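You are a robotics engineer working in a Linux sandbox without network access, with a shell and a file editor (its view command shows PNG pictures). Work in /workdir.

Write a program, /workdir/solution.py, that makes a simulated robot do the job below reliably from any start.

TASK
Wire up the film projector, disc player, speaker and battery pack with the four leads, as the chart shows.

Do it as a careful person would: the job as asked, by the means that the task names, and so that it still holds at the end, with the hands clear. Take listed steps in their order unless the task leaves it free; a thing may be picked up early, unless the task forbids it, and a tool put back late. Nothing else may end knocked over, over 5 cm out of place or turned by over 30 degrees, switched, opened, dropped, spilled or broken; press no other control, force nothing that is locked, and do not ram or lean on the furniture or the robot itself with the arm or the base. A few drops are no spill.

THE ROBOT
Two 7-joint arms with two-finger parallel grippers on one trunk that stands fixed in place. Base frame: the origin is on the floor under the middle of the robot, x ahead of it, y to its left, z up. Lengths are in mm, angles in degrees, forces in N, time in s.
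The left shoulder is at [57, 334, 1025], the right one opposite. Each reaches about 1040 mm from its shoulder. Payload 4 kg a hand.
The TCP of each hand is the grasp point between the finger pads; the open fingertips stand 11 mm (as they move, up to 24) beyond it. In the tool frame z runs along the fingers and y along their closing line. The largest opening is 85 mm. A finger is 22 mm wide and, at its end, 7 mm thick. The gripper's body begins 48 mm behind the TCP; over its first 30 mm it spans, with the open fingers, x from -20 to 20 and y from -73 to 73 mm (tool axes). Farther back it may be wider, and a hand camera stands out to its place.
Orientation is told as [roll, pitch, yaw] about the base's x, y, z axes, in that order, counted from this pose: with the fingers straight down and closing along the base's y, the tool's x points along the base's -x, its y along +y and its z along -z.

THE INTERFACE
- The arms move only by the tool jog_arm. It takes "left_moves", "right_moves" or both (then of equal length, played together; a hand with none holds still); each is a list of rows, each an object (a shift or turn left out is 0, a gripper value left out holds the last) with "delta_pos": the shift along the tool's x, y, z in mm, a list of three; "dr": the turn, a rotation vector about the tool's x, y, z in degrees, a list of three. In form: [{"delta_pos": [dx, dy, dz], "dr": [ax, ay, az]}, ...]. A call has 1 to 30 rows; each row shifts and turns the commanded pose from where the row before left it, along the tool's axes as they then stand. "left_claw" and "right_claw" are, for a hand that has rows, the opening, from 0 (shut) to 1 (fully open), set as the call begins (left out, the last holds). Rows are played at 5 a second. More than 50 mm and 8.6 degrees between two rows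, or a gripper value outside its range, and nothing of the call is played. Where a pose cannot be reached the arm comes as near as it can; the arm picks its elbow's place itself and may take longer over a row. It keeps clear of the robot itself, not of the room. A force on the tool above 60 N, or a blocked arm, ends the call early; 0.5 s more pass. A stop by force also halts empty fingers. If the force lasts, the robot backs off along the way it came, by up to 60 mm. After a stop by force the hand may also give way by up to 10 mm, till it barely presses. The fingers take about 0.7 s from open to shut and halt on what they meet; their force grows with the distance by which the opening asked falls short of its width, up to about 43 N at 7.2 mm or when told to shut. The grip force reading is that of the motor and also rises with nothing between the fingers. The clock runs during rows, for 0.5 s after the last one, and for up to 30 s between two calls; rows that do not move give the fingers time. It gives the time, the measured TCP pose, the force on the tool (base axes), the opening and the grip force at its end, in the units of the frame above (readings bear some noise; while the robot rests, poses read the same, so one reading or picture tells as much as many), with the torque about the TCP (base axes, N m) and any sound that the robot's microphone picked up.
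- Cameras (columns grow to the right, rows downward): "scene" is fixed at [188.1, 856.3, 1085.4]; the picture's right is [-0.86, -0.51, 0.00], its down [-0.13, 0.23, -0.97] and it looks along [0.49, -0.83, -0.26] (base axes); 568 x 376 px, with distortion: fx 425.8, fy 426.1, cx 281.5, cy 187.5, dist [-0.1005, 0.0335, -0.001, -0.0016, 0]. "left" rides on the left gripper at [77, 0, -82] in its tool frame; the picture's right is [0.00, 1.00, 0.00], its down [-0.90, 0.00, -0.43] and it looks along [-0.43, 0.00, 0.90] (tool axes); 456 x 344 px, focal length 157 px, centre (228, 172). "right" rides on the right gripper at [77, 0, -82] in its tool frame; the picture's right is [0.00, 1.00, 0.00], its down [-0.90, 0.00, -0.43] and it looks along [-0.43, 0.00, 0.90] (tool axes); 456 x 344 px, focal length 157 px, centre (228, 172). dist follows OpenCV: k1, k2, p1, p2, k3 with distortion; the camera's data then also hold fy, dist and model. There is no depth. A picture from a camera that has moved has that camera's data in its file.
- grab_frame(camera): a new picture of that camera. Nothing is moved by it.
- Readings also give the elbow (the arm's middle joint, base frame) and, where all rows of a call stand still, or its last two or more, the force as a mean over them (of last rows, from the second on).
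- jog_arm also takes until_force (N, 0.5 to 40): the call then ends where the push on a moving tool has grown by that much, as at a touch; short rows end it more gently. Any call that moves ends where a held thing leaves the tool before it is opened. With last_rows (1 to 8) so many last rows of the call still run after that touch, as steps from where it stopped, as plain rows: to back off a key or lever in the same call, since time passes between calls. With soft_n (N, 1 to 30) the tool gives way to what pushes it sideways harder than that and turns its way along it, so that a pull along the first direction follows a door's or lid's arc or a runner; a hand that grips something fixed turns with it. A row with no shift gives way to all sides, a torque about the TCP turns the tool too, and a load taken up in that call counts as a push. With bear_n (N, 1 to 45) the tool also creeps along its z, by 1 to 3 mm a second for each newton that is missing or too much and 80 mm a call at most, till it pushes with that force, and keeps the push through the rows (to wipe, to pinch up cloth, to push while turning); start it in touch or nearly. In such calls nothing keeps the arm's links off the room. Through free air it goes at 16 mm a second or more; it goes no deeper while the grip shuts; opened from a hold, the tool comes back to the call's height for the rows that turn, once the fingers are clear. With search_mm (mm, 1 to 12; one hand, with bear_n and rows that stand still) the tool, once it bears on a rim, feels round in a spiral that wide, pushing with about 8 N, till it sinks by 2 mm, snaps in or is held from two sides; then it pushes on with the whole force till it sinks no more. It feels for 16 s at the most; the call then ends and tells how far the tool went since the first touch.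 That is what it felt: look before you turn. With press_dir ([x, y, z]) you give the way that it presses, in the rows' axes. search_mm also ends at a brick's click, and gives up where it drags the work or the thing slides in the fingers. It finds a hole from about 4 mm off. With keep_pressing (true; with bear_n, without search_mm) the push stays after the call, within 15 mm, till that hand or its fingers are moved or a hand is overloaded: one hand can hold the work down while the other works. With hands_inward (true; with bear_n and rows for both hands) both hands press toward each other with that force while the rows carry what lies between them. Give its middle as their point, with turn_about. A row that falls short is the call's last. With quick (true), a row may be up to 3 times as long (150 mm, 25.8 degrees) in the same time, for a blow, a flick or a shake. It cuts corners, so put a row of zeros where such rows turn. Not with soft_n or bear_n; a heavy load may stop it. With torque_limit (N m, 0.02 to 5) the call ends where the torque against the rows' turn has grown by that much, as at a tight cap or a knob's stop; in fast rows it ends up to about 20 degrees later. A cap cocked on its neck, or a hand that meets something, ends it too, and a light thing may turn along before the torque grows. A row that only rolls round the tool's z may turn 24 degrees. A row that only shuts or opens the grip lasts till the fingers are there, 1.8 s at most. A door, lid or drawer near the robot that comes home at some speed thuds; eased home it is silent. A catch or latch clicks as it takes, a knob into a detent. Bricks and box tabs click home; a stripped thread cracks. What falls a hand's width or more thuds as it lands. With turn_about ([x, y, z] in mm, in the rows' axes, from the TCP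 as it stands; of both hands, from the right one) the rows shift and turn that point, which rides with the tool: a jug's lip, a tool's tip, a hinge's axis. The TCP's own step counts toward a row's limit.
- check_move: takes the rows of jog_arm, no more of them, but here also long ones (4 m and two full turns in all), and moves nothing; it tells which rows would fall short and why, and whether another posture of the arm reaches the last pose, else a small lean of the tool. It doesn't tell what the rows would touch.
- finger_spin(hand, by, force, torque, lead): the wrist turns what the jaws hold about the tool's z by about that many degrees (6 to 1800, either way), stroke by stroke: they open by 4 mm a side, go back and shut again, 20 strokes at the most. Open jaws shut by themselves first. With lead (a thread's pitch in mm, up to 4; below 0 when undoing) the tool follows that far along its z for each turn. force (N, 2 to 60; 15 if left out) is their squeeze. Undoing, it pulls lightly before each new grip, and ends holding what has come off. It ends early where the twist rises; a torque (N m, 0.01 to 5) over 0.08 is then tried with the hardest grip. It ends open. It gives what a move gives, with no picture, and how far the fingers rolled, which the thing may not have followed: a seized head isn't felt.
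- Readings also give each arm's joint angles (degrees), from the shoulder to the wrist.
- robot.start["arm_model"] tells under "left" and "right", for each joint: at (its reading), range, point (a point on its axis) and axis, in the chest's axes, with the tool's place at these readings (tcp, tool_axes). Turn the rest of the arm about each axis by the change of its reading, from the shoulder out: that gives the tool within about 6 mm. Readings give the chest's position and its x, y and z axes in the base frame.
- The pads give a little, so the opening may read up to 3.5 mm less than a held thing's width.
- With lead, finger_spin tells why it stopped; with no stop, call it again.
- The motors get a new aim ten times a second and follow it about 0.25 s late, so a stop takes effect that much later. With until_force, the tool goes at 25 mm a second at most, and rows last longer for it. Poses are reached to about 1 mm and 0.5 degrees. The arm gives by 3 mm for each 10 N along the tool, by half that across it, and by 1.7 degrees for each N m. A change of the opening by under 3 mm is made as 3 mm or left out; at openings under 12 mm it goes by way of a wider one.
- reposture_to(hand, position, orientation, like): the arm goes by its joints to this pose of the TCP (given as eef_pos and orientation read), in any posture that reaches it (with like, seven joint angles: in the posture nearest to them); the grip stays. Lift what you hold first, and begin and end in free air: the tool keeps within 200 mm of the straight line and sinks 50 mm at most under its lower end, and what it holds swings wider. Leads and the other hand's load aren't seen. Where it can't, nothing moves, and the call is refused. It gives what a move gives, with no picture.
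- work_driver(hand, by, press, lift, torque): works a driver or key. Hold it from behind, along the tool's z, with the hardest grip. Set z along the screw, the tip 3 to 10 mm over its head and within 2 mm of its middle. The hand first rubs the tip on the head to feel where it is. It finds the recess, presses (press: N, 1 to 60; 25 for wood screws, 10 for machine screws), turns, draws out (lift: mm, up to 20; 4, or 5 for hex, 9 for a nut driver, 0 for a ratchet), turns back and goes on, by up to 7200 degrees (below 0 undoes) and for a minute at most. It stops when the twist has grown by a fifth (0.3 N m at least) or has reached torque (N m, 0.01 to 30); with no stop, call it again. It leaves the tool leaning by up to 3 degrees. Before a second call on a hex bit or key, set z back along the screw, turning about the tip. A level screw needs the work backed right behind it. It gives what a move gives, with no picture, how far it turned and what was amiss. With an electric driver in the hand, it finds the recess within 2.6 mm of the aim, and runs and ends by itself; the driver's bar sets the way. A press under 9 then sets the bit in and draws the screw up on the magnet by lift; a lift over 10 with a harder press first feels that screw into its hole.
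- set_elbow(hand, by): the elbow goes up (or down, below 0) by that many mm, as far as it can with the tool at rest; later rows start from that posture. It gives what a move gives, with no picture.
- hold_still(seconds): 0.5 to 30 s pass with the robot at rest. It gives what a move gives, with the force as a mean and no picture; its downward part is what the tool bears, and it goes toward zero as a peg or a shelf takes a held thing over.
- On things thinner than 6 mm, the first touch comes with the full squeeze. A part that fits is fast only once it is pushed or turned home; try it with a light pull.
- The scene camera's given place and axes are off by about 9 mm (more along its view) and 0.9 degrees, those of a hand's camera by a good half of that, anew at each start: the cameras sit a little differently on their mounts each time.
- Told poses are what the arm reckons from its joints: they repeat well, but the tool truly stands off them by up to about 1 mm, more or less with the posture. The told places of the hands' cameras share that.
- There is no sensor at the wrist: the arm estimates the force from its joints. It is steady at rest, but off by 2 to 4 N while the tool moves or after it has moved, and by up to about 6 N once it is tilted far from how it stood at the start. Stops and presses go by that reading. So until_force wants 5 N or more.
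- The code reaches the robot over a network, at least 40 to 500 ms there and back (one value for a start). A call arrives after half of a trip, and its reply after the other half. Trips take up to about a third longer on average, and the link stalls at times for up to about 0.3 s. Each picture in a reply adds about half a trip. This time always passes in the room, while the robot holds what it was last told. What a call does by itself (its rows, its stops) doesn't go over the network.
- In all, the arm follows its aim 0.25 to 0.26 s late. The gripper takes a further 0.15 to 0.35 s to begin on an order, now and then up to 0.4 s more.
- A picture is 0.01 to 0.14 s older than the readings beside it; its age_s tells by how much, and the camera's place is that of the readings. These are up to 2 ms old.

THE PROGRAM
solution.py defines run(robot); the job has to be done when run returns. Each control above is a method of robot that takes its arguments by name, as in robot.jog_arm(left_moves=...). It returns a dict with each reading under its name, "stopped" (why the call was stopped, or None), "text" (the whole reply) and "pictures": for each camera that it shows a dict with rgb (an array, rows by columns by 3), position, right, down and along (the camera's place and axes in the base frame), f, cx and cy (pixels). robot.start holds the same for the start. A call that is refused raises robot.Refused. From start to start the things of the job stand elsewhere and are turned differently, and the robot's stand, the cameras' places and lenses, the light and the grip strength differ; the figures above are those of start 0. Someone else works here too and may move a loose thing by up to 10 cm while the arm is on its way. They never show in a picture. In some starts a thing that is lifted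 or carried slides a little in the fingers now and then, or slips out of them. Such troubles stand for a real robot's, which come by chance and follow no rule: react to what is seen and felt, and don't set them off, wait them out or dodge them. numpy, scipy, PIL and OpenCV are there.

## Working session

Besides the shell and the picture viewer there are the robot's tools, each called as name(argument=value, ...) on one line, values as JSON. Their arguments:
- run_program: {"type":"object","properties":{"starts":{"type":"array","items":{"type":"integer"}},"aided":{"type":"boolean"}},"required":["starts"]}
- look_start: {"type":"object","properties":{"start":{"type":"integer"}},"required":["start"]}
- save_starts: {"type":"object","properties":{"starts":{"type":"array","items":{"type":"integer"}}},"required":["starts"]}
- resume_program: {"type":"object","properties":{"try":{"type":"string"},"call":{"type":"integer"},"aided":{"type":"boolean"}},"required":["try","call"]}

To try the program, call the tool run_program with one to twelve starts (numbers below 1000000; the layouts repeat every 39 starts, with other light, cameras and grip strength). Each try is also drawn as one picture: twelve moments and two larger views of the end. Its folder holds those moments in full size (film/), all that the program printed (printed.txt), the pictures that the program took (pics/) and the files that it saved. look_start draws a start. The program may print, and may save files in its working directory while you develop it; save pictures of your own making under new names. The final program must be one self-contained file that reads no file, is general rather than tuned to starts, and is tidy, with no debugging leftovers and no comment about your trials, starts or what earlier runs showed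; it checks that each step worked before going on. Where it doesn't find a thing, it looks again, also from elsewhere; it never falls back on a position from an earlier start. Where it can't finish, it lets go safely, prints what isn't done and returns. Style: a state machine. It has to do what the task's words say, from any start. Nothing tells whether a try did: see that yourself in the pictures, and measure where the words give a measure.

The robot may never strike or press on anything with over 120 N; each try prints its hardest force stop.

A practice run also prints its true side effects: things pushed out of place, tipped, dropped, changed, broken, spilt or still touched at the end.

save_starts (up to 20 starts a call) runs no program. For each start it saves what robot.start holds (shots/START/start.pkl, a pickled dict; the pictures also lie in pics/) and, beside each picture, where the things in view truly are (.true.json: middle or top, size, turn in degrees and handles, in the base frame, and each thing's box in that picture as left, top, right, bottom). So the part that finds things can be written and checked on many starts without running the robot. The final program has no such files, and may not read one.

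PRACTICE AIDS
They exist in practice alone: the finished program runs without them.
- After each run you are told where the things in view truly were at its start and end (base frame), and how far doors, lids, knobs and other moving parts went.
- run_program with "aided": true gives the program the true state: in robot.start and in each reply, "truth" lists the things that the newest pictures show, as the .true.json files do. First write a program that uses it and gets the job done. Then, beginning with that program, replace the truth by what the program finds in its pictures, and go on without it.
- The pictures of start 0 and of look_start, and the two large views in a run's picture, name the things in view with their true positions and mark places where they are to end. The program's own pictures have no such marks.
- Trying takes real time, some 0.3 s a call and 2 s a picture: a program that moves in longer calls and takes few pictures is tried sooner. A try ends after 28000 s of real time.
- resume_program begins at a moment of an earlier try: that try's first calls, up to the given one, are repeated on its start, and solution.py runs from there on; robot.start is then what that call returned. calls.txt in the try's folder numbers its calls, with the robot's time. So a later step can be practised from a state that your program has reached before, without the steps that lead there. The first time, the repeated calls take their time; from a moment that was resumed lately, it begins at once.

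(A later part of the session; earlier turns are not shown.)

View /workdir/tmp/m.png

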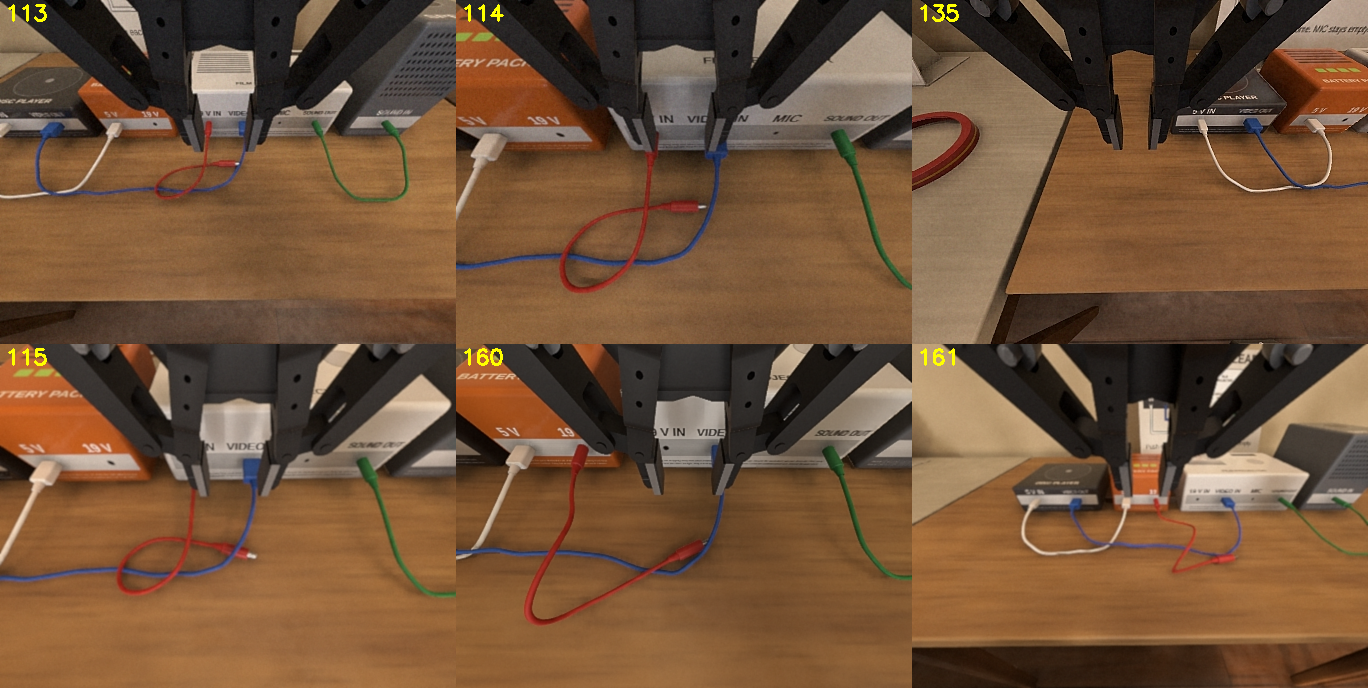

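```bash
cd /workdir && wc -l src/*.py && cat src/07_job.py
```

```text
  247 src/01_head.py
   59 src/02_view.py
  200 src/03_devices.py
  276 src/04_plugs.py
  192 src/05_arm.py
  193 src/06_grasp.py
  766 src/07_job.py
 1933 total
# ---------------------------------------------------------------------------------------------
# The job
# ---------------------------------------------------------------------------------------------


class State(enum.Enum):
    SURVEY = enum.auto()         # find the devices
    CALIBRATE = enum.auto()      # find how the cameras sit on the hands
    CHOOSE = enum.auto()         # find the next plug
    CLEAR = enum.auto()          # find one that is in the way of other leads
    APPROACH = enum.auto()       # look at it closely and plan the grasp
    GRIP = enum.auto()
    SIGHT = enum.auto()          # carry it to its socket and line it up
    PUSH = enum.auto()
    RELEASE = enum.auto()
    LAY_DOWN = enum.auto()       # put it where it can be taken well
    RECOVER = enum.auto()        # come free after a hand or a cord has caught on something
    INSPECT = enum.auto()        # look whether each plug sits in its socket
    RESEAT = enum.auto()         # press home one that may not be fast
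    FINISH = enum.auto()
    DONE = enum.auto()


class Snag(Exception):
    """A move was stopped on its way."""


@dataclass
class Errand:
    """One plug on its way to one socket."""
    plug: Plug
    socket: Socket
    arm: Arm = None
    mate: Plug = None            # the lead's other plug, if that is loose too
    is_in_way: bool = False      # whether the plug is only to be moved aside for now
    loops: list = ()             # those of other leads that it can't be lifted out of
    spot: np.ndarray = None      # where it is laid if it doesn't go to its socket
    grasp: Grasp = None
    taken_at: Pose = None        # the hand's pose at the grip
    held: Pose = None            # the plug in the tool frame
    picture: HoldPicture = None  # taken just after the grip
    offset: tuple = (0.0, 0.0)   # where the next push aims: to the left of and above the socket's middle
    misses: int = 0              # pushes that were off the socket's hole

    def apart(self, points):
        """How far to the side of its mate the plug would be at these points; below zero once it has passed it."""
        if not self.mate:
            return np.inf
        return (points[..., 1] - self.mate.middle[1]) * np.sign(self.plug.middle[1] - self.mate.middle[1])


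class Job:
    MOST_ERRANDS = 50
    MOST_SETBACKS = 15                               # for one socket
    MOST_RESEATS = 4                                 # for one socket
    MOST_SNAGS = 10
    SNAG_FORCE = 14.0
    CARRY_HEIGHT = 62.0
    MOST_MISSES = 4                                  # with one grip
    OFFSETS = ((0, -1.6), (0, 1.6), (1.8, 0), (-1.8, 0), (0, -3.2))      # tried in turn after misses
    ROCKING = (0.5, 1, 0.5, 0, -0.5, -1, -0.5, 0)    # heights that a plug which goes hard is taken through

    def __init__(self, robot):
        self.robot = robot
        self.left, self.right = Arm(robot, "left"), Arm(robot, "right")
        self.bench = Bench()
        self.errand = None
        self.errands = self.snags = 0
        self.setbacks = collections.Counter()        # by socket
        self.clearings = collections.Counter()       # by socket: how often its plug was to be moved aside
        self.cleared = set()                         # the leads whose way is free
        self.last_seen = {}                          # by lead: the y of its loose plugs
        self.duds = []                               # what looked like plugs from afar, but not from near
        self.failed_grips = []                       # the purpose and the place of each, since the last good one
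        self.offsets = {socket: itertools.cycle(self.OFFSETS) for socket in SOCKETS}
        self.latched = set()                         # the sockets whose plug was heard to snap home
        self.strained = set()                        # those of them whose plug may have been pulled out since
        self.reseats = collections.Counter()         # by socket, since a loose plug was last taken

    def run(self):
        """Each state is the method of its name, which does its step and gives the next state."""
        state = State.SURVEY
        while state is not State.DONE:
            try:
                state = getattr(self, state.name.lower())()
            except Snag:
                state = State.RECOVER
            except self.robot.Refused as refusal:
                print(f"A call was refused: {refusal}")
                state = State.DONE if state is State.FINISH else State.FINISH
            if "pop" in self.left.sounds + self.right.sounds:
                self.strained |= self.latched
            self.left.sounds = self.right.sounds = ""

    # ----- getting about

    def other(self, arm):
        return self.right if arm is self.left else self.left

    def arms_for(self, y):
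        """Both arms, the one that is better placed for work at y first."""
        return (self.left, self.right) if y > 0 else (self.right, self.left)

    def way(self, arm, start, goal):
        """Goals that lead from start to goal round the devices."""
        least = min(8.0, self.bench.room(start, arm.opening) - 1, self.bench.room(goal, arm.opening) - 1)
        for back, up in ((0, 0), (0, 50), (50, 30), (50, 100), (110, 60), (0, 200), (110, 200)):
            shift = np.array([-back, 0, up])
            goals = [arm.within_reach(pose.plus(shift)) for pose in (start, goal) if back or up] + [goal]
            poses = [pose for a, b in itertools.pairwise([start, *goals]) for pose in arm.line(a, b, 15, 10)]
            if all(self.bench.room(pose, arm.opening) > least for pose in poses):
                break
        return goals

    @property
    def is_holding(self):
        return bool(self.errand and self.errand.grasp and self.errand.held)

    def go(self, arm, *goals, **options):
        """Moves a hand; with a plug in it slowly, so that it stops where something holds it back."""
        if self.is_holding:
            options.update(step=25, until_force=self.SNAG_FORCE)
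        there = arm.move(*goals, **options)
        if arm.reading["stopped"]:
            raise Snag
        return there

    def travel(self, arm, goal, **options):
        other = self.other(arm)
        if arm.side * (goal.origin[1] - other.aim.origin[1]) < 400:
            self.park(other)
        return self.go(arm, *self.way(arm, arm.aim, arm.within_reach(goal)), **options)

    def park(self, arm):
        goal = hand_pose(420, arm.side * 560, arm.table + 250)
        if np.linalg.norm(arm.aim.origin - goal.origin) > 10:
            arm.move(*self.way(arm, arm.aim, goal), step=48)

    def look_from(self, arm, hand, **options):
        self.travel(arm, hand, **options)
        return arm.look()

    def look_down(self, arm, x, y, heights):
        """Looks at a place from as steeply above as the devices and the arm's length allow."""
        stands = [(up, ahead) for up in heights for ahead in (40, 15, -10)] + [(heights[-1], -40), (heights[-1], -80)]
        for (up, ahead), lean in itertools.product(stands, (0, 12, 24)):
            hand = hand_pose(x + ahead + 0.8 * lean, y, arm.table + up + lean, 0, lean)
            if arm.is_near(hand) and self.bench.room(hand, 40) > 12:
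                break
        return self.look_from(arm, hand, opening=40)

    def facing(self, arm, device, back, left, up, yaw, lean):
        """A hand that looks at a point of a device's face from that far back, and clear of the others."""
        face = self.bench.face(device, arm)
        hand = hand_pose(*face.outer((0, left, up)), yaw, lean).plus(euler(0, 0, yaw) @ (-back, 0, 0))
        while self.bench.room(hand, arm.opening) < 20:
            hand = hand.plus((-10, 0, 0))
        return hand

    # ----- the devices

    def survey(self):
        first_look = {self.left: (BATTERY, PLAYER), self.right: (SPEAKER, PROJECTOR)}
        for attempt, (x, y, z, lean) in enumerate(((500, 270, 930, 28), (490, 150, 920, 32), (490, 390, 920, 32),
                                                   (490, 0, 950, 28), (430, 270, 980, 25))):
            for arm in (self.left, self.right):
                missing = [d for d in (DEVICES if attempt else first_look[arm]) if d not in self.bench.faces]
                if missing:
                    view = self.look_from(arm, hand_pose(x, arm.side * y, z, 0, lean))
                    self.spot_devices(view, missing)
                    self.confirm_devices(arm, [d for d in missing if d in self.bench.faces])
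            if len(self.bench.faces) == len(DEVICES):
                return State.CALIBRATE
        print("Not found:", ", ".join(d.name for d in DEVICES if d not in self.bench.faces))
        return State.FINISH

    def spot_devices(self, view, devices):
        for device in devices:
            y = view.camera.origin[1]
            places = grid(span(590, 850, 7), span(y - 420, y + 420, 5), (TABLE_GUESS,), (-4, 4))
            for known, face in self.bench.faces.items():
                beside = abs(places[:, 1] - face.origin[1]) > (known.width + device.width) / 2
                places = places[beside & (abs(places[:, 0] - face.origin[0]) < 120)]
            if len(places):
                face, score = search_face(view, device, places)
                if score > 0.6:
                    self.bench.faces[device] = face

    def confirm_devices(self, arm, devices):
        """Forgets those whose sockets don't show from near."""
        for device in devices:
            if not self.locate(arm, device, least=max(1, len(device.sockets) - 1)):
                del self.bench.faces[device]

    def spot_again(self, device):
        """Looks from afar whether a device has been moved."""
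        arm = self.arms_for(self.bench.faces[device].origin[1])[0]
        face = self.bench.face(device, arm)
        view = self.look_from(arm, self.facing(arm, device, 200, 0, 180, 0, 28))
        shifts = grid(span(-110, 110, 6), span(-110, 110, 5), (0,), span(-24, 24, 8))
        found, score = search_face(view, device, shifts + (*face.origin, 0))
        if score > 0.6 and np.linalg.norm(found.origin - face.origin) > 15:
            self.bench.faces[device] = found

    def locate(self, arm, device, least=1):
        """Measures a device anew by its strip and by at least so many empty sockets, from elsewhere if need be."""
        sockets = self.bench.empty(device)
        middle = np.mean([socket.offset for socket in sockets] or [0])
        for back, left, up, yaw in ((100, 0, 115, 0), (90, 45, 100, 15), (90, -45, 100, -15)):
            view = self.look_from(arm, self.facing(arm, device, back, middle + left, up, yaw, 35))
            face = self.bench.face(device, arm)
            for reach in (0, 110):
                if reach:
                    shifts = grid(span(-reach, reach, 6), span(-reach, reach, 5), (0,), (-8, 0, 8))
                    face, _ = search_face(view, device, shifts + (*face.origin, 0))
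                found, seen = refine_face(view, device, sockets, face, reach=22)
                pattern, likeness = search_face(view, device, np.array([[*found.origin, found.yaw]]))
                is_steady = seen or np.linalg.norm(pattern.origin - found.origin) < 6
                if len(seen) >= least and likeness > 0.5 and is_steady:
                    self.bench.faces[device] = found
                    return True
        return False

    def calibrate(self):
        """Looks at sockets from many sides, and at the shut fingers, until each camera's place is sure."""
        stands = ((90, 120, 0, 35), (75, 90, -25, 30), (75, 90, 25, 30),
                  (60, 110, 0, 45), (60, 62, 0, 10), (45, 56, 0, 20))
        for arm, device, lefts in ((self.right, PROJECTOR, (0, -125, 60)), (self.left, BATTERY, (0, 120, -110))):
            sightings, seams, error = [], [], np.inf
            for left, (back, up, yaw, lean) in itertools.product(lefts, stands):
                view = self.look_from(arm, self.facing(arm, device, back, left, up, yaw, lean))
                for near in DEVICES:
                    face = self.bench.face(near, arm)
                    if abs(face.origin[1] - view.hand.origin[1]) < near.width / 2 + 130:
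                        holes = find_holes(view, self.bench.empty(near), face, reach=22 if error > 1.5 else 12)
                        sightings += [(view, socket, pixel) for socket, pixel in holes.items()]
                if error < 1.5 and not seams:
                    seams = self.look_at_seam(arm)
                if len(sightings) > 3:
                    arm.mount, arm.table, faces, error = calibrate(sightings, seams, self.bench.faces)
                    counts = collections.Counter(socket.device for _, socket, _ in sightings)
                    self.bench.faces.update({d: face for d, face in faces.items() if counts[d] > 3})
                if error < 0.4 and seams:
                    break
            if error > 1.5:
                print(f"The {arm.name} camera could not be calibrated.")
                return State.FINISH
        return State.CHOOSE

    @staticmethod
    def look_at_seam(arm):
        arm.set_opening(0)
        view = arm.look()
        arm.set_opening(FULL_OPENING)
        pixel = find_seam(view)
        return [] if pixel is None else [(view, pixel)]

    # ----- from the table into the fingers

    def open_sockets(self, colour=None):
        return [socket for socket in CHART.get(colour, WIRED) if socket not in self.bench.filled]

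    def rank(self, socket):
        """What keeps failing waits."""
        return self.setbacks[socket] // 3, next(k for k, stage in enumerate(STAGES) if socket in stage)

    def open_leads(self):
        """The leads that have a loose plug, in the order of their turns."""
        return list({socket.kind.colour: None for socket in sorted(self.open_sockets(), key=self.rank)})

    def choose(self):
        self.errand = None
        if not self.open_sockets():
            return State.INSPECT
        self.errands += 1
        if self.errands > self.MOST_ERRANDS or all(self.setbacks[s] >= self.MOST_SETBACKS for s in self.open_sockets()):
            return State.FINISH
        colour, *later = self.open_leads()
        if later and colour not in self.cleared:
            return State.CLEAR
        errands = self.errands_for(colour, self.search(colour))
        if not errands:
            print(f"No loose {colour} plug is in sight.")
            self.setbacks.update(self.open_sockets(colour) * (1 if self.duds else 3))
            self.duds = []
            return State.INSPECT
        self.errand = min(errands, key=lambda errand: self.rank(errand.socket))
        return State.APPROACH

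    def clear(self):
        """Finds a plug that a lead which comes before it would drag along, or hang over.

        One that lies under such a lead stays, for lifting it would twist the two together.
< truncated lines 303-481 >
...    self.reseats.clear()
        if footing.purpose is Purpose.PLUG_IN:
            self.note_hold()
        arm.move(hand.plus(8 * UP), step=8)
        if footing.purpose is not Purpose.TUG:
            self.go(arm, hand.plus(self.CARRY_HEIGHT * UP))
        return State.SIGHT if footing.purpose is Purpose.PLUG_IN else State.LAY_DOWN

    def note_hold(self):
        """Notes how the plug lies in the fingers, which have centred it and lined it up."""
        errand, hand = self.errand, self.errand.arm.pose
        left = hand.axes[:, 1]
        ahead = np.cross(left, UP)
        origin = hand.outer(hand.inner(errand.plug.pose.origin) * (1, 0, 1))
        errand.held = hand.inverse() @ Pose(origin, np.stack([ahead, left, np.cross(ahead, left)], 1))
        errand.picture = self.hold_picture()

    def hold_picture(self):
        errand, arm = self.errand, self.errand.arm
        return HoldPicture(self.bench.leads_in(arm.look(), arm), Plug(errand.plug.kind, arm.pose @ errand.held))

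    def still_holds(self):
        footing, opening = self.errand.grasp.footing, self.errand.arm.opening
        return 1.5 < opening < footing.width if footing.purpose is Purpose.TUG else abs(opening - footing.width) < 1.8

    # ----- from the fingers into the socket

    def holding(self, gap, left=0.0, up=0.0, pitch=0.0):
        """The hand's pose with the pin's end that far before its socket."""
        errand = self.errand
        pose = self.bench.seat(errand.socket, errand.arm).moved(-gap - errand.plug.kind.pin, left, up)
        return pose.turned((0, pitch, 0)) @ errand.held.inverse()

    def sight(self):
        errand, arm, socket = self.errand, self.errand.arm, self.errand.socket
        aside = np.copysign(46 + 1.4 * socket.kind.width, self.bench.seat(socket, arm).inner(arm.pose.origin)[1])
        self.travel(arm, self.holding(66, aside, 20, pitch=20))
        self.failed_grips = []
        if not self.still_holds():
            return self.dropped()
        rear, front = abs(errand.picture.slides(self.hold_picture()))
        if max(rear, front) > (2.5 if errand.misses else 4.5) and (errand.misses or front > 2):
            print(f"{socket}: the plug has slid in the fingers")
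            return State.LAY_DOWN
        if not (self.sees_socket(self.holding(50, aside, 34, pitch=-5), 26, 3.0) or self.locate(arm, socket.device)):
            print(f"{socket}: the socket doesn't show")
            return State.LAY_DOWN
        self.sees_socket(self.holding(16), 5, 2.5)
        return State.PUSH if self.still_holds() else self.dropped()

    def sees_socket(self, hand, reach, border):
        """Looks from there for the errand's socket, and notes where its device stands."""
        arm, socket = self.errand.arm, self.errand.socket
        view = self.look_from(arm, hand)
        face, seen = refine_face(view, socket.device, self.bench.empty(socket.device),
                                 self.bench.face(socket.device, arm), reach, border)
        if socket in seen:
            self.bench.faces[socket.device] = face
        return socket in seen

    def let_go(self):
        self.errand.arm.set_opening(self.errand.grasp.footing.width + 12)
        self.errand.held = None

    def dropped(self):
        arm = self.errand.arm
        self.last_seen[self.errand.plug.kind.colour] = arm.pose.origin[1]
        self.let_go()
        arm.move(arm.aim.plus((-10, 0, 30)))
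        return self.set_back("the plug has slipped out of the fingers")

    def push(self):
        errand, arm = self.errand, self.errand.arm
        start = self.holding(2.5, *errand.offset)
        arm.move(start, step=8)
        arm.settle(start)
        depth, _ = self.press(start, rock=1.7, most_force=23, most_depth=errand.plug.kind.pin + 40, rim=2.5)
        if errand.socket in self.latched or depth > 4:
            return State.RELEASE
        print(f"{errand.socket}: the plug has missed the hole")
        arm.move(self.holding(14), step=6)
        if not self.still_holds():
            return self.dropped()
        errand.misses += 1
        errand.offset = next(self.offsets[errand.socket])
        return State.SIGHT if errand.misses < self.MOST_MISSES else State.LAY_DOWN

    def depth(self):
        """How far the held plug's pin is in its socket."""
        errand, arm = self.errand, self.errand.arm
        return self.bench.seat(errand.socket, arm).inner(arm.pose.outer(errand.held.origin))[0] + errand.plug.kind.pin

    def press(self, start, rock, most_force, most_depth, rim=-np.inf):
        """Pushes the plug on from start until it snaps home. Gives how deep it went and the hardest push.

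        Up to the depth of rim it may stand beside the hole. Once it is in and goes hard it is rocked up and down,
        so that it can't stay cocked.
        """
        errand, arm = self.errand, self.errand.arm
        ahead = self.bench.seat(errand.socket, arm).axes[:, 0]
        lifts = itertools.cycle(rock * np.array(self.ROCKING))
        arm.sounds, steps, line, spare = arm.sounds.replace("snap", ""), [], start, len(self.ROCKING)
        while spare and len(steps) < 50 and "snap" not in arm.sounds:
            depth, push = self.depth(), -arm.force @ ahead
            on_rim = depth < rim and any(depth - then < 0.5 and push - before > 12 for then, before in steps)
            steps.append((depth, push))
            if on_rim or depth > most_depth or np.linalg.norm(arm.force + push * ahead) > 22:
                break
            advance = 3.0
            if depth > rim and push > 12:
                line, advance = start.plus(next(lifts) * UP), 1.5
            if max(push, 1.1 * (arm.aim.origin - arm.pose.origin) @ ahead) > most_force:
                advance, spare = 0.0, spare - 1
            if not self.steer(line, advance, sag=0.2 * advance * (push > 4)):
                break
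        arm.play(arm.route([arm.pose], step=8))                              # takes the load off the arm
        if "snap" in arm.sounds:
            self.latched.add(errand.socket)
            self.strained.discard(errand.socket)
        return self.depth(), max(push for _, push in steps)

    def steer(self, line, advance, sag):
        """Sets the arm's aim ahead, and takes out what the yielding arm lets the plug stray from its line."""
        arm, front = self.errand.arm, self.errand.held.origin
        axes = self.bench.seat(self.errand.socket, arm).axes
        for step in ((advance, 0, sag), (0, 0, 0)):
            stray = (arm.pose.outer(front) - line.outer(front) - 0.2 * arm.force) @ axes * (0, 1, 1)
            if "snap" not in arm.sounds and (any(step) or abs(stray).max() > 0.6):
                aim = arm.aim.plus(axes @ (step - 0.75 * stray))
                straight = aim.turned(0.4 * arm.pose.turn_to(line))
                if not arm.play([straight.plus(aim.outer(front) - straight.outer(front))] * 2):
                    return False
        return True

    def release(self):
        errand, arm, device = self.errand, self.errand.arm, self.errand.socket.device
        given = self.depth() - errand.plug.kind.pin                          # by a device that has slid back
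        if given > 1.5 and errand.socket in self.latched:
            self.bench.faces[device] = self.bench.faces[device].moved(given)
        axes = self.bench.faces[device].axes
        self.let_go()
        arm.move(arm.aim.plus(axes @ (-4, 0, 25)), arm.aim.plus(axes @ (-20, 0, 60)), step=30)
        self.bench.filled.add(errand.socket)
        if errand.socket not in self.latched:
            print(f"{errand.socket}: the plug hasn't snapped home")
            self.errand = Errand(None, errand.socket, arm)
            return State.RESEAT
        print(f"{errand.socket}: plugged in")
        return State.CHOOSE

    def lay_down(self):
        errand, arm, footing = self.errand, self.errand.arm, self.errand.grasp.footing
        if footing.purpose is Purpose.TUG:
            hand = errand.taken_at.plus(footing.pull(errand.plug, errand.spot))
            self.go(arm, hand.plus(8 * UP))
        else:
            if footing.purpose is Purpose.PLUG_IN:
                held = Plug(errand.plug.kind, arm.pose @ errand.held, seen_in=self.bench.leads_in(arm.look(), arm))
                errand.spot = self.spot_on_way(held, footing.purpose)
            hand = errand.grasp.laid(errand.plug, errand.spot, arm) @ errand.held.inverse()
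            tips = hand.outer(grid((-FINGER_HALF, FINGER_HALF), (0,), (finger_reach(footing.width),)))
            hand = hand.plus(max(1.0, arm.table + 2.0 - tips[:, 2].min()) * UP)
            while self.bench.room(hand, footing.width + 12) < 6:
                hand = hand.plus((-8, 0, 0))
            if not self.travel(arm, hand.plus(self.CARRY_HEIGHT * UP)):
                raise Snag
        self.put_down(hand)
        self.failed_grips = []
        self.last_seen[errand.plug.kind.colour] += (errand.spot[1] - errand.plug.middle[1]) / 2
        if errand.is_in_way:
            print(f"{errand.socket}: the plug is moved out of the other leads' way")
            return State.CHOOSE
        return self.set_back("the plug is laid down to be taken anew")

    def put_down(self, hand):
        """Lowers the hand to that pose, lets go and rises."""
        arm = self.errand.arm
        arm.move(hand.plus(8 * UP), hand, step=8, until_force=8)
        self.let_go()
        arm.move(arm.aim.plus(self.CARRY_HEIGHT * UP), step=30)

    def put_back(self):
        """Lays the held plug where it was taken from."""
        arm, hand = self.errand.arm, self.errand.taken_at
        height = np.clip(arm.pose.origin[2] - hand.origin[2], 8, self.CARRY_HEIGHT)
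        arm.move(*self.way(arm, arm.aim, hand.plus(height * UP)), step=25, until_force=self.SNAG_FORCE + 6)
        self.put_down(arm.aim.plus((hand.origin[2] + 2 - arm.aim.origin[2]) * UP))

    def recover(self):
        self.snags += 1
        if self.snags > self.MOST_SNAGS:
            return State.FINISH
        if self.is_holding and not self.still_holds():
            return self.dropped()
        if self.is_holding:
            self.put_back()
        if self.errand:
            self.set_back("the hand or the cord has caught on something")
        self.errand = None
        for arm in (self.left, self.right):
            x, _, z = arm.aim.origin
            arm.move(arm.aim.plus((min(0.0, 470 - x), 0, max(0.0, arm.table + 180 - z))))
        if not self.errands:
            return State.SURVEY
        for device in DEVICES:
            self.spot_again(device)
        return State.INSPECT

    # ----- the end

    def inspect(self):
        for device in sorted(DEVICES, key=lambda device: self.bench.faces[device].origin[1]):
            arm = self.arms_for(self.bench.faces[device].origin[1])[0]
            self.locate(arm, device, least=0)
            for socket in (socket for socket in WIRED if socket.device is device):
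                plug = self.seated_plug(arm, socket)
                if socket in self.latched:
                    doubtful = socket in self.strained or \
                        not (self.is_home(plug, self.bench.seat(socket, arm)) or self.reseats[socket])
                else:
                    doubtful = (plug or socket in self.bench.filled) and self.reseats[socket] < self.MOST_RESEATS
                if doubtful:
                    self.errand = Errand(None, socket, arm)
                    return State.RESEAT
        return State.CHOOSE if self.open_sockets() else State.FINISH

    def seated_plug(self, arm, socket):
        """The plug that shows in the socket from above, or None."""
        expected = Plug(socket.kind, self.bench.seat(socket, arm))
        view = self.look_down(arm, *expected.middle[:2], (150,))
        plug = fit_plug(self.bench.leads_in(view, arm, with_plugs=False), expected, (10, 2, 2))
        along, aside, _ = expected.pose.inner(plug.pose.origin)
        in_line = abs(aside) < 8 and abs(wrap(plug.pose.yaw - expected.pose.yaw)) < 30
        return plug if plug.score > 0.55 and in_line and -socket.kind.pin - 5 < along < 12 else None

    @staticmethod
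    def is_home(plug, seat):
        return plug and seat.inner(plug.pose.origin)[0] > -7 and abs(wrap(plug.pose.yaw - seat.yaw)) < 14

    def reseat(self):
        """Takes a plug that is in its socket by its sleeve, where the fingers can't slip, and presses it home."""
        errand, arm, socket = self.errand, self.errand.arm, self.errand.socket
        self.reseats[socket] += 1
        self.strained.discard(socket)
        self.bench.filled.add(socket)
        self.locate(arm, socket.device, least=0)
        seat = self.bench.seat(socket, arm)
        errand.plug = self.seated_plug(arm, socket) or Plug(socket.kind, seat.moved(-3))
        self.bench.filled.remove(socket)
        straight = seat.moved(min(0.0, seat.inner(errand.plug.pose.origin)[0]))
        held = next((held for held in sleeve_grips(socket.kind, arm.side)
                     if has_room_for_sleeve(straight @ held.inverse(), self.bench)
                     and arm.can_reach([straight @ held.inverse()])), None)
        if held is None:
            self.bench.filled.add(socket)
            return self.set_back("there is no room to press the plug home")
        start = straight @ held.inverse()
        hand = start.plus(errand.plug.sleeve - Plug(socket.kind, straight).sleeve)
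        self.travel(arm, hand.moved(z=-45), opening=SLEEVE_OPENING)
        arm.move(hand, step=10, until_force=14)
        arm.set_opening(0)
        is_in = arm.opening > CORD / 2
        if is_in:
            errand.held = held
            start = start.plus(1.2 * (socket not in self.latched) * UP)      # a plug that isn't fast hangs down
            arm.move(start, step=4)
            _, push = self.press(start, rock=2.8, most_force=36, most_depth=self.depth() + 24)
            is_in = "snap" in arm.sounds or push > 8
        arm.set_opening(SLEEVE_OPENING)
        arm.move(arm.aim.moved(z=-55), step=20)
        if not is_in:
            self.latched.discard(socket)
            return self.set_back("the plug isn't in the socket")
        self.bench.filled.add(socket)
        print(f"{socket}: pressed home" if socket in self.latched else f"{socket}: the plug still hasn't snapped home")
        return State.CHOOSE

    def finish(self):
        if self.is_holding:
            self.put_back()
        for arm in (self.left, self.right):
            if arm.opening < SLEEVE_OPENING - 5:
                arm.set_opening(SLEEVE_OPENING)
            self.park(arm)
        for socket in WIRED:
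            if socket not in self.latched:
                lack = "holds a plug that may not be fast" if socket in self.bench.filled else "is empty"
                print(f"Not done: {socket} {lack}.")
        if self.latched == set(WIRED):
            print("All four leads are plugged in.")
        return State.DONE


def run(robot):
    Job(robot).run()
```

```bash
cd /workdir && cat src/06_grasp.py
```

```text
# ---------------------------------------------------------------------------------------------
# Planning grasps
# ---------------------------------------------------------------------------------------------

TIP_GAP = 0.8                # between the shut fingertips and the table
SOCKET_LEANS = (20, 27, 33)  # the hand leans back to keep clear of the devices
MOST_YAW = 100.0             # of a hand, either way
SLEEVE_OPENING = 27.0


class Clutter:
    """Maps from above, a cell to a mm, of what is in the fingers' way near a plug."""
    REACH = 240

    def __init__(self, plug, bench):
        leads, view, self.bench = plug.seen_in, plug.seen_in.view, bench
        axis = np.arange(-self.REACH, self.REACH + 1)
        self.points = grid(plug.middle[0] + axis, plug.middle[1] + axis, (leads.table + CORD / 2,))
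        self.points = self.points.reshape(len(axis), len(axis), 3)
        shows = leads.open * (1 - view.covered(plug.solids() + [plug.pin_solid()], 1))
        self.seen = view.sample(leads.open, self.points) > 0.5
        self.lying = view.sample(np.max(list(leads.shares.values()), axis=0) * shows, self.points) > 0.5
        disc = cv2.getStructuringElement(cv2.MORPH_ELLIPSE, (int(2 * CORD),) * 2)
        self.thick = cv2.morphologyEx(self.lying.astype(np.uint8), cv2.MORPH_OPEN, disc) > 0
        self.hanging = np.zeros_like(self.lying)
        for socket in bench.filled:
            x, y, _ = np.moveaxis(bench.faces[socket.device].moved(*socket.place).inner(self.points), -1, 0)
            self.hanging |= (x > -60) & (abs(y) < socket.kind.width / 2 + 3)
            # The cord sinks from its socket to the table, and one picture can't tell how high it is.
            for height in range(6, 39, 3) if socket.kind.colour != plug.kind.colour else ():
                near = np.hypot(x, y) < 210 - 3 * height
                if near.any():
                    cord = leads.shares[socket.kind.colour] * shows
                    self.hanging |= near & (view.sample(cord, self.points + height * UP) > 0.5)
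        self.hanging = cv2.dilate(self.hanging.astype(np.uint8), np.ones((5, 5), np.uint8)) > 0

    def cells(self, points):
        return np.round(points[:, :2] - self.points[0, 0, :2]).astype(np.int32)

    def count(self, image, points):
        """How many of the points are marked in a map."""
        return image[tuple(np.clip(self.cells(points), 0, 2 * self.REACH).T)].sum()

    def bars_way(self, start, end):
        """Whether shut fingers would meet something on their way just over the table."""
        strip = np.linspace(start, end, 60)[:, None] + grid((-12, 0, 12), span(-12, 12, 3), (0,))
        return self.count(self.hanging, strip.reshape(-1, 3)) > 2

    def free_spot(self, errand, x, y, outlines=()):
        """A safe place for the plug's middle near x, y, with room for the fingers round it and outside the outlines."""
        taken = ((self.lying | self.hanging) + 0.2 * ~self.seen).astype(np.float32)
        for outline in outlines:
            cv2.fillConvexPoly(taken, cv2.convexHull(self.cells(outline)[:, ::-1].copy()), 1)
        crowd = cv2.blur(taken, (43, 59)) + 0.5 * cv2.blur(taken, (71, 81))
        cost = 900 * crowd + np.linalg.norm(self.points[..., :2] - (x, y), axis=-1)
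        cost += 100 * self.bench.misplacement(errand, self.points)
        return self.points[np.unravel_index(cost.argmin(), cost.shape)]


class Purpose(enum.IntEnum):
    PLUG_IN = enum.auto()        # a firm grip on the plug's body
    SHIFT = enum.auto()          # a grip on its body that only serves to lay it elsewhere
    TUG = enum.auto()            # a grip on its cord, to draw it out from where it lies


@dataclass(frozen=True)
class Footing:
    """Where the fingertips stand: a place in the plug's frame, and their gaps to the table and to its sides."""
    purpose: Purpose
    place: Pose
    width: float
    height: float
    left: float
    right: float
    skew: float = 0.0            # between the fingers' faces and a cord that they take

    @property
    def opening(self):
        return self.width + self.left + self.right

    def point(self, plug):
        return plug.pose.outer(self.place.origin)

    def pull(self, plug, spot):
        """The shift of a grip on the cord that draws the plug to a spot."""
        point, way = self.point(plug), spot - plug.middle - (10, 0, 0)
        return (spot - point + way / np.linalg.norm(way) * np.linalg.norm(point - plug.middle)) * (1, 1, 0)

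    def is_free(self, plug, clutter):
        """Whether nothing else is where the fingers come down and shut."""
        half, outside = self.width / 2, FINGER_THICKNESS + 1.0
        across = np.concatenate([np.arange(half + 0.5, half + self.left + outside),
                                 -np.arange(half + 0.5, half + self.right + outside)])
        points = grid(np.arange(-FINGER_HALF, FINGER_HALF + 1), across, (0,)) @ euler(0, 0, self.skew).T
        points = (plug.pose @ self.place).outer(points[abs(points[:, 1]) > half])
        lying = clutter.thick if self.height > CORD else clutter.lying
        return clutter.count(lying, points) + clutter.count(clutter.hanging, points) < 4


@dataclass(frozen=True)
class Grasp:
    footing: Footing
    turn: float                  # half a turn, where the plug or its cord points backwards
    lean: float

    def hand(self, plug, arm):
        footing, place = self.footing, plug.pose @ self.footing.place
        axes = hand_pose(0, 0, 0, place.yaw + footing.skew + self.turn, self.lean).axes
        tips = place.outer((0, (footing.left - footing.right) / 2, 0))
        tips[2] = arm.table + footing.height + FINGER_HALF * abs(np.sin(np.radians(self.lean)))
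        return Pose(tips - finger_reach(footing.width) * axes[:, 2], axes)

    def laid(self, plug, spot, arm):
        """The plug's pose once it is laid on a spot, pointing as far ahead as the wrist can turn it."""
        yaw = np.copysign(self.turn / 2, plug.pose.yaw)
        return level_pose(*spot[:2], arm.table + plug.kind.height / 2, yaw).moved(plug.kind.length / 2)


def is_crossed(plug, clutter):
    """Whether a cord runs over or under the plug's body, so that it may not lie flat."""
    along = np.arange(-plug.kind.length + 3, 5)
    sides = [plug.pose.outer(grid(along, (side * (plug.kind.width / 2 + 3),), (0,))) for side in (-1, 1)]
    return all(clutter.count(clutter.lying, points) > 2 for points in sides)


def is_covered(plug, clutter):
    """Whether another lead lies on the plug, or hangs over it or its pin."""
    kind, side = plug.kind, plug.kind.width / 2 + 1
    top = plug.pose.outer(grid(np.arange(-kind.length - 4, -3), (-2, 0, 2), (kind.height / 2,)))
    sides = plug.pose.outer(grid(np.arange(-kind.length, kind.pin + 1), (-side, side), (0,)))
    return plug.seen_in.hidden(kind.colour, top) > 6 or clutter.count(clutter.hanging, sides) > 3


def body_footings(plug, clutter, purpose):
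    """Footings beside a plug's body, the best first."""
    if is_covered(plug, clutter) or (purpose is Purpose.PLUG_IN and is_crossed(plug, clutter)):
        return []
    backs = (14.5, 18, 21) if purpose is Purpose.PLUG_IN else (14.5, 18, 21, 10, 5, 27)
    stands = [(back, TIP_GAP, gaps) for back in backs for gaps in ((6, 6), (3, 3), (1.2, 5), (5, 1.2), (1.5, 1.5))]
    if purpose is Purpose.SHIFT and not plug.kind.is_round:
        stands += [(back, CORD + 0.6, (3, 3)) for back in (13, 7, 20)]
    return [Footing(purpose, level_pose(-back, 0, 0), plug.kind.width, height, *gaps) for back, height, gaps in stands]


def cord_footings(plug, clutter, spot):
    """Footings beside a plug's cord from which to draw it to a spot, the best first."""
    def cost(footing):
        point = footing.point(plug)
        is_barred = clutter.bars_way(point, point + footing.pull(plug, spot))
        return is_barred, np.linalg.norm(footing.place.origin) + abs(footing.skew)

    return sorted((Footing(Purpose.TUG, plug.pose.inverse() @ pose, 9.0, TIP_GAP - 0.3, gap, gap, skew)
                   for pose in plug.seen_in.cord(plug, 180) if pose.origin[0] > clutter.bench.edge + 10
                   for skew, gap in ((0, 4), (0, 1.5), (30, 10), (-30, 10), (55, 21), (-55, 21))), key=cost)


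def grasps_for(errand, footings, arm, bench):
    """Yields the grasps that keep the hand clear of the devices, each with the hand's first and last pose."""
    plug = errand.plug
    for footing in footings:
        turn = 180.0 * (abs(wrap(plug.pose.yaw + footing.place.yaw + footing.skew)) > MOST_YAW)
        for lean in SOCKET_LEANS if footing.purpose is Purpose.PLUG_IN else (0, 12, -12, 25, -25):
            grasp = Grasp(footing, turn, lean)
            first = grasp.hand(plug, arm)
            if footing.purpose is Purpose.PLUG_IN:
                last = bench.seat(errand.socket, arm) @ plug.pose.inverse() @ first
                fits = not turn and bench.room(last, footing.width + 12) > 2.5
            elif footing.purpose is Purpose.SHIFT:
                last, fits = grasp.laid(plug, errand.spot, arm) @ plug.pose.inverse() @ first, True
            else:
                last = first.plus(footing.pull(plug, errand.spot))
                fits = bench.room(last, footing.width + 12) > 5
            if fits and arm.is_near(first) and \
                    all(bench.room(first.plus(up * UP), footing.opening) > 3 for up in range(0, 61, 15)):
                yield grasp, first, last


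def sleeve_grips(kind, side):
    """Yields poses of a plug in the tool frame, with the fingers on its sleeve just behind its body.

    The first ones lean far back and to the side, where the wrist bears a push best.
    """
    for lean, roll in ((40, -25 * side), (40, 25 * side), (40, 0), (33, 0), (25, 0)):
        hand = Pose(np.array([-kind.length - 4.0, 0, 0]), euler(roll, 0, 0) @ hand_pose(0, 0, 0, 0, lean).axes)
        yield hand.moved(FINGER_HALF, 0, 3 - finger_reach(7)).inverse()


def has_room_for_sleeve(hand, bench):
    """Whether the hand can come to this pose from above, and push on from it."""
    poses = hand.moved(z=-50), hand.moved(z=-25), hand.plus((10, 0, 0))
    return all(bench.room(pose, SLEEVE_OPENING) > 3 for pose in poses)
```

```bash
cd /workdir && sed -n 268,462p src/07_job.py
```

```text
        """The leads that have a loose plug, in the order of their turns."""
        return list({socket.kind.colour: None for socket in sorted(self.open_sockets(), key=self.rank)})

    def choose(self):
        self.errand = None
        if not self.open_sockets():
            return State.INSPECT
        self.errands += 1
        if self.errands > self.MOST_ERRANDS or all(self.setbacks[s] >= self.MOST_SETBACKS for s in self.open_sockets()):
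            return State.FINISH
        colour, *later = self.open_leads()
        if later and colour not in self.cleared:
            return State.CLEAR
        errands = self.errands_for(colour, self.search(colour))
        if not errands:
            print(f"No loose {colour} plug is in sight.")
            self.setbacks.update(self.open_sockets(colour) * (1 if self.duds else 3))
            self.duds = []
            return State.INSPECT
        self.errand = min(errands, key=lambda errand: self.rank(errand.socket))
        return State.APPROACH

    def clear(self):
        """Finds a plug that a lead which comes before it would drag along, or hang over.

        One that lies under such a lead stays, for lifting it would twist the two together.
        """
        colours = self.open_leads()
        errands = {colour: self.errands_for(colour, self.search(colour)) for colour in colours}
        courses = {colour: np.vstack([errand.plug.seen_in.course(errand.plug, 160) for errand in errands[colour]])
                   for colour in colours if errands[colour]}
        for turn, colour in enumerate(colours):
            earlier = [other for other in colours[:turn] if other in courses and other != LONG_LEAD]
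            loops = [self.bench.loop(other) for other in earlier]
            for errand in errands[colour]:
                plug = errand.plug
                on_lead = any(plug.overlaps(courses[other]) for other in earlier)
                in_loop = any(outline_distance(point, loop) < 22
                              for loop in loops for point in (plug.middle, plug.pose.origin))
                if (on_lead or in_loop) and self.clearings[errand.socket] < 2 and not plug.seen_in.is_under(plug):
                    mate = next((other for other in errands[colour] if other is not errand and on_lead), None)
                    others = [courses[other] for other in courses if other != colour]
                    return self.move_aside(errand, mate, loops + others)
        self.cleared.add(colours[0])
        return State.CHOOSE

    def move_aside(self, errand, mate, outlines):
        """Plans to move a plug out of the outlines; given its mate, towards that, which may have to make room first."""
        apart = mate.plug.middle[1] - errand.plug.middle[1] if mate else 0.0
        if mate and abs(apart) < 150 and not self.clearings[mate.socket]:
            errand = mate
        x, y, _ = errand.plug.middle
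        errand.spot = Clutter(errand.plug, self.bench).free_spot(errand, x, y + 75 * np.sign(apart), outlines)
        errand.is_in_way, self.errand = True, errand
        self.clearings[errand.socket] += 1
        return State.APPROACH

    def search(self, colour):
        """The loose plugs of a lead, looked for from one place after the other."""
        sockets, front = self.open_sockets(colour), self.bench.front
        row = [face.origin[1] for face in self.bench.faces.values()]
        likely = self.last_seen.pop(colour, np.mean([self.bench.before(socket)[1] for socket in CHART[colour]]))
        ys = [likely, *sorted(span(min(row) - 120, max(row) + 160, 230), key=lambda y: abs(y - likely))]
        plugs = []
        for count, ((back, lean), y) in enumerate(itertools.product(((145, 10), (45, 0), (220, 0)), ys), 1):
            arm = self.arms_for(y)[0]
            view = self.look_from(arm, hand_pose(front - back, y, arm.table + 150, 0, lean))
            xs, ys_near = front + np.arange(-340, 70, 2.0), y + np.arange(-270, 271, 2.0)
            kinds = {socket.kind for socket in sockets}
            plugs = distinct(plugs + find_plugs(self.bench.leads_in(view, arm), kinds, xs, ys_near, self.duds))
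            if sum(plug.score > 0.72 or count >= len(ys) for plug in plugs) >= len(sockets):
                break
        plugs = sorted(plugs[:len(sockets)], key=lambda plug: -plug.middle[1])
        if plugs:
            self.last_seen[colour] = np.mean([plug.middle[1] for plug in plugs])
        return plugs

    def errands_for(self, colour, plugs):
        """Pairs the plugs, given from left to right, with sockets; the best errand first."""
        seats = {socket: self.bench.before(socket, 0) for socket in self.open_sockets(colour)}
        if len(plugs) == len(seats) and len({socket.kind for socket in seats}) == 1:
            pairs = zip(plugs, sorted(seats, key=lambda socket: -seats[socket][1]))
        else:
            pairs = [(plug, min((socket for socket in seats if socket.kind is plug.kind),
                                key=lambda socket: abs(seats[socket][1] - plug.middle[1]))) for plug in plugs]

        def cost(errand):
            """A short way is best, but a plug that is carried past its mate twists the cord into a loop."""
            seat = seats[errand.socket]
            return np.linalg.norm(seat - errand.plug.middle) + 5 * max(0, 60 - errand.apart(seat))

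        return sorted((Errand(plug, socket, mate=next((other for other in plugs if other is not plug), None))
                       for plug, socket in pairs), key=cost)

    def set_back(self, reason):
        print(f"{self.errand.socket}: {reason}")
        self.setbacks[self.errand.socket] += 1
        return State.CHOOSE

    def dud(self, reason):
        self.duds.append(self.errand.plug)
        return self.set_back(reason)

    def arms_for_errand(self):
        errand, plug = self.errand, self.errand.plug
        end = errand.spot if errand.is_in_way else self.bench.before(errand.socket)
        yaw = plug.pose.yaw if abs(plug.pose.yaw) < MOST_YAW else wrap(plug.pose.yaw + 180)
        arms = self.arms_for((plug.middle[1] + end[1]) / 2 + 1.5 * yaw)
        return [arm for arm in arms if arm.side * plug.middle[1] > -260]

    def spot_on_way(self, plug, purpose):
        """A spot for the errand's plug that is nearer to its socket, or else out from under a cord."""
        errand, (x, y, _), clutter = self.errand, plug.middle, Clutter(plug, self.bench)
        before = self.bench.before(errand.socket)
        if errand.loops and purpose is not Purpose.TUG:
            return before
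        if errand.loops or is_covered(plug, clutter):
            return clutter.free_spot(errand, x - 90, y, errand.loops)
        return clutter.free_spot(errand, self.bench.front - 110, np.clip(before[1], y - 60, y + 60))

    def purposes(self):
        """The ways in which the errand's plug may be taken, the best first."""
        errand, before = self.errand, self.bench.before(self.errand.socket)
        if any(errand.is_in_way or outline_distance(before, loop) > 0 for loop in errand.loops):
            return [Purpose.TUG]
        return [purpose for purpose in Purpose if not (errand.is_in_way and purpose is Purpose.PLUG_IN)]

    def free_footings(self, purpose, clutter):
        """The footings at the errand's plug that are free of other things and haven't failed, the best first."""
        plug = self.errand.plug
        if purpose is Purpose.TUG:
            footings = cord_footings(plug, clutter, self.errand.spot)
        else:
            footings = body_footings(plug, clutter, purpose)
        failed = [point for tried, point in self.failed_grips if tried is purpose]
        return [footing for footing in footings if footing.is_free(plug, clutter)
                and all(np.linalg.norm(point - footing.point(plug)) > 8 for point in failed)]

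    def approach(self):
        errand, from_afar = self.errand, self.errand.plug
        if not self.look_closely():
            return self.dud("the plug isn't where it seemed to be")
        errand.loops, clutter = self.bench.loops_over(errand.plug), Clutter(errand.plug, self.bench)
        for purpose in self.purposes():
            if not errand.is_in_way:
                errand.spot = self.spot_on_way(from_afar, purpose)
            footings = self.free_footings(purpose, clutter)
            for arm in self.arms_for_errand():
                if purpose is Purpose.PLUG_IN and arm.side * self.bench.before(errand.socket)[1] < -220:
                    continue
                grasps = grasps_for(errand, footings, arm, self.bench)
                for grasp, first, last in itertools.islice(grasps, 3 if purpose is Purpose.PLUG_IN else 12):
                    if arm.can_reach([first, last]):
                        errand.arm, errand.grasp = arm, grasp
                        return State.GRIP
        self.failed_grips = []
        return self.set_back("there is no room for the fingers at the plug")

    def look_closely(self):
        """Whether the errand's plug shows from above at its place. Notes its place and its kind more exactly."""
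        errand, (x, y, _) = self.errand, self.errand.plug.middle
        arms = self.arms_for_errand()
        arm = next((arm for arm in arms if arm.is_near(hand_pose(x + 30, y, arm.table + 110, 0, 24))), arms[0])
        leads = self.bench.leads_in(self.look_down(arm, x, y, (85, 150)), arm)
        sockets = {socket.kind: socket for socket in (*self.open_sockets(errand.plug.kind.colour), errand.socket)}
        near = np.arange(-70, 71, 2.0)
        for found in find_plugs(leads, sockets, x + near, y + near, self.duds):
            if np.linalg.norm(found.middle - errand.plug.middle) < 13:
                errand.plug, errand.socket = found, sockets[found.kind]
                return True
        return False

    def grip(self):
        errand, arm, footing = self.errand, self.errand.arm, self.errand.grasp.footing
        self.failed_grips.append((footing.purpose, footing.point(errand.plug)))
        if not self.travel(arm, errand.grasp.hand(errand.plug, arm).plus(48 * UP), opening=footing.opening):
            return self.set_back("the hand doesn't get over the plug")
        if footing.purpose is not Purpose.TUG:
            lying = errand.plug.pose.plus((arm.table - errand.plug.seen_in.table) * UP)
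            plug = fit_plug(self.bench.leads_in(arm.look(), arm), replace(errand.plug, pose=lying), (4, 4, 6))
            if plug.score < 0.55 or np.linalg.norm(plug.middle - errand.plug.middle) > 7:
                return self.dud("the plug isn't where it seemed to be")
            errand.plug = plug
        hand = errand.grasp.hand(errand.plug, arm)
        arm.move(hand.plus(14 * UP), step=18)
        arm.settle(hand.plus(14 * UP))
        arm.play([arm.aim.plus(-7 * UP), arm.aim.plus(-14 * UP)])
        if arm.force[2] > 12 or abs(arm.pose.origin[2] - hand.origin[2]) > 2.5:
            arm.move(hand.plus(self.CARRY_HEIGHT * UP))
            return self.set_back("the fingers came down on something")
        arm.set_opening(0)
        kind = errand.plug.kind
        if not self.still_holds() and footing.purpose is not Purpose.TUG and \
                kind.height - 1.5 < arm.opening < np.hypot(kind.width, kind.height) + 1:
            footing = replace(footing, purpose=Purpose.SHIFT, width=arm.opening)    # a twisted cord has rolled the plug
```

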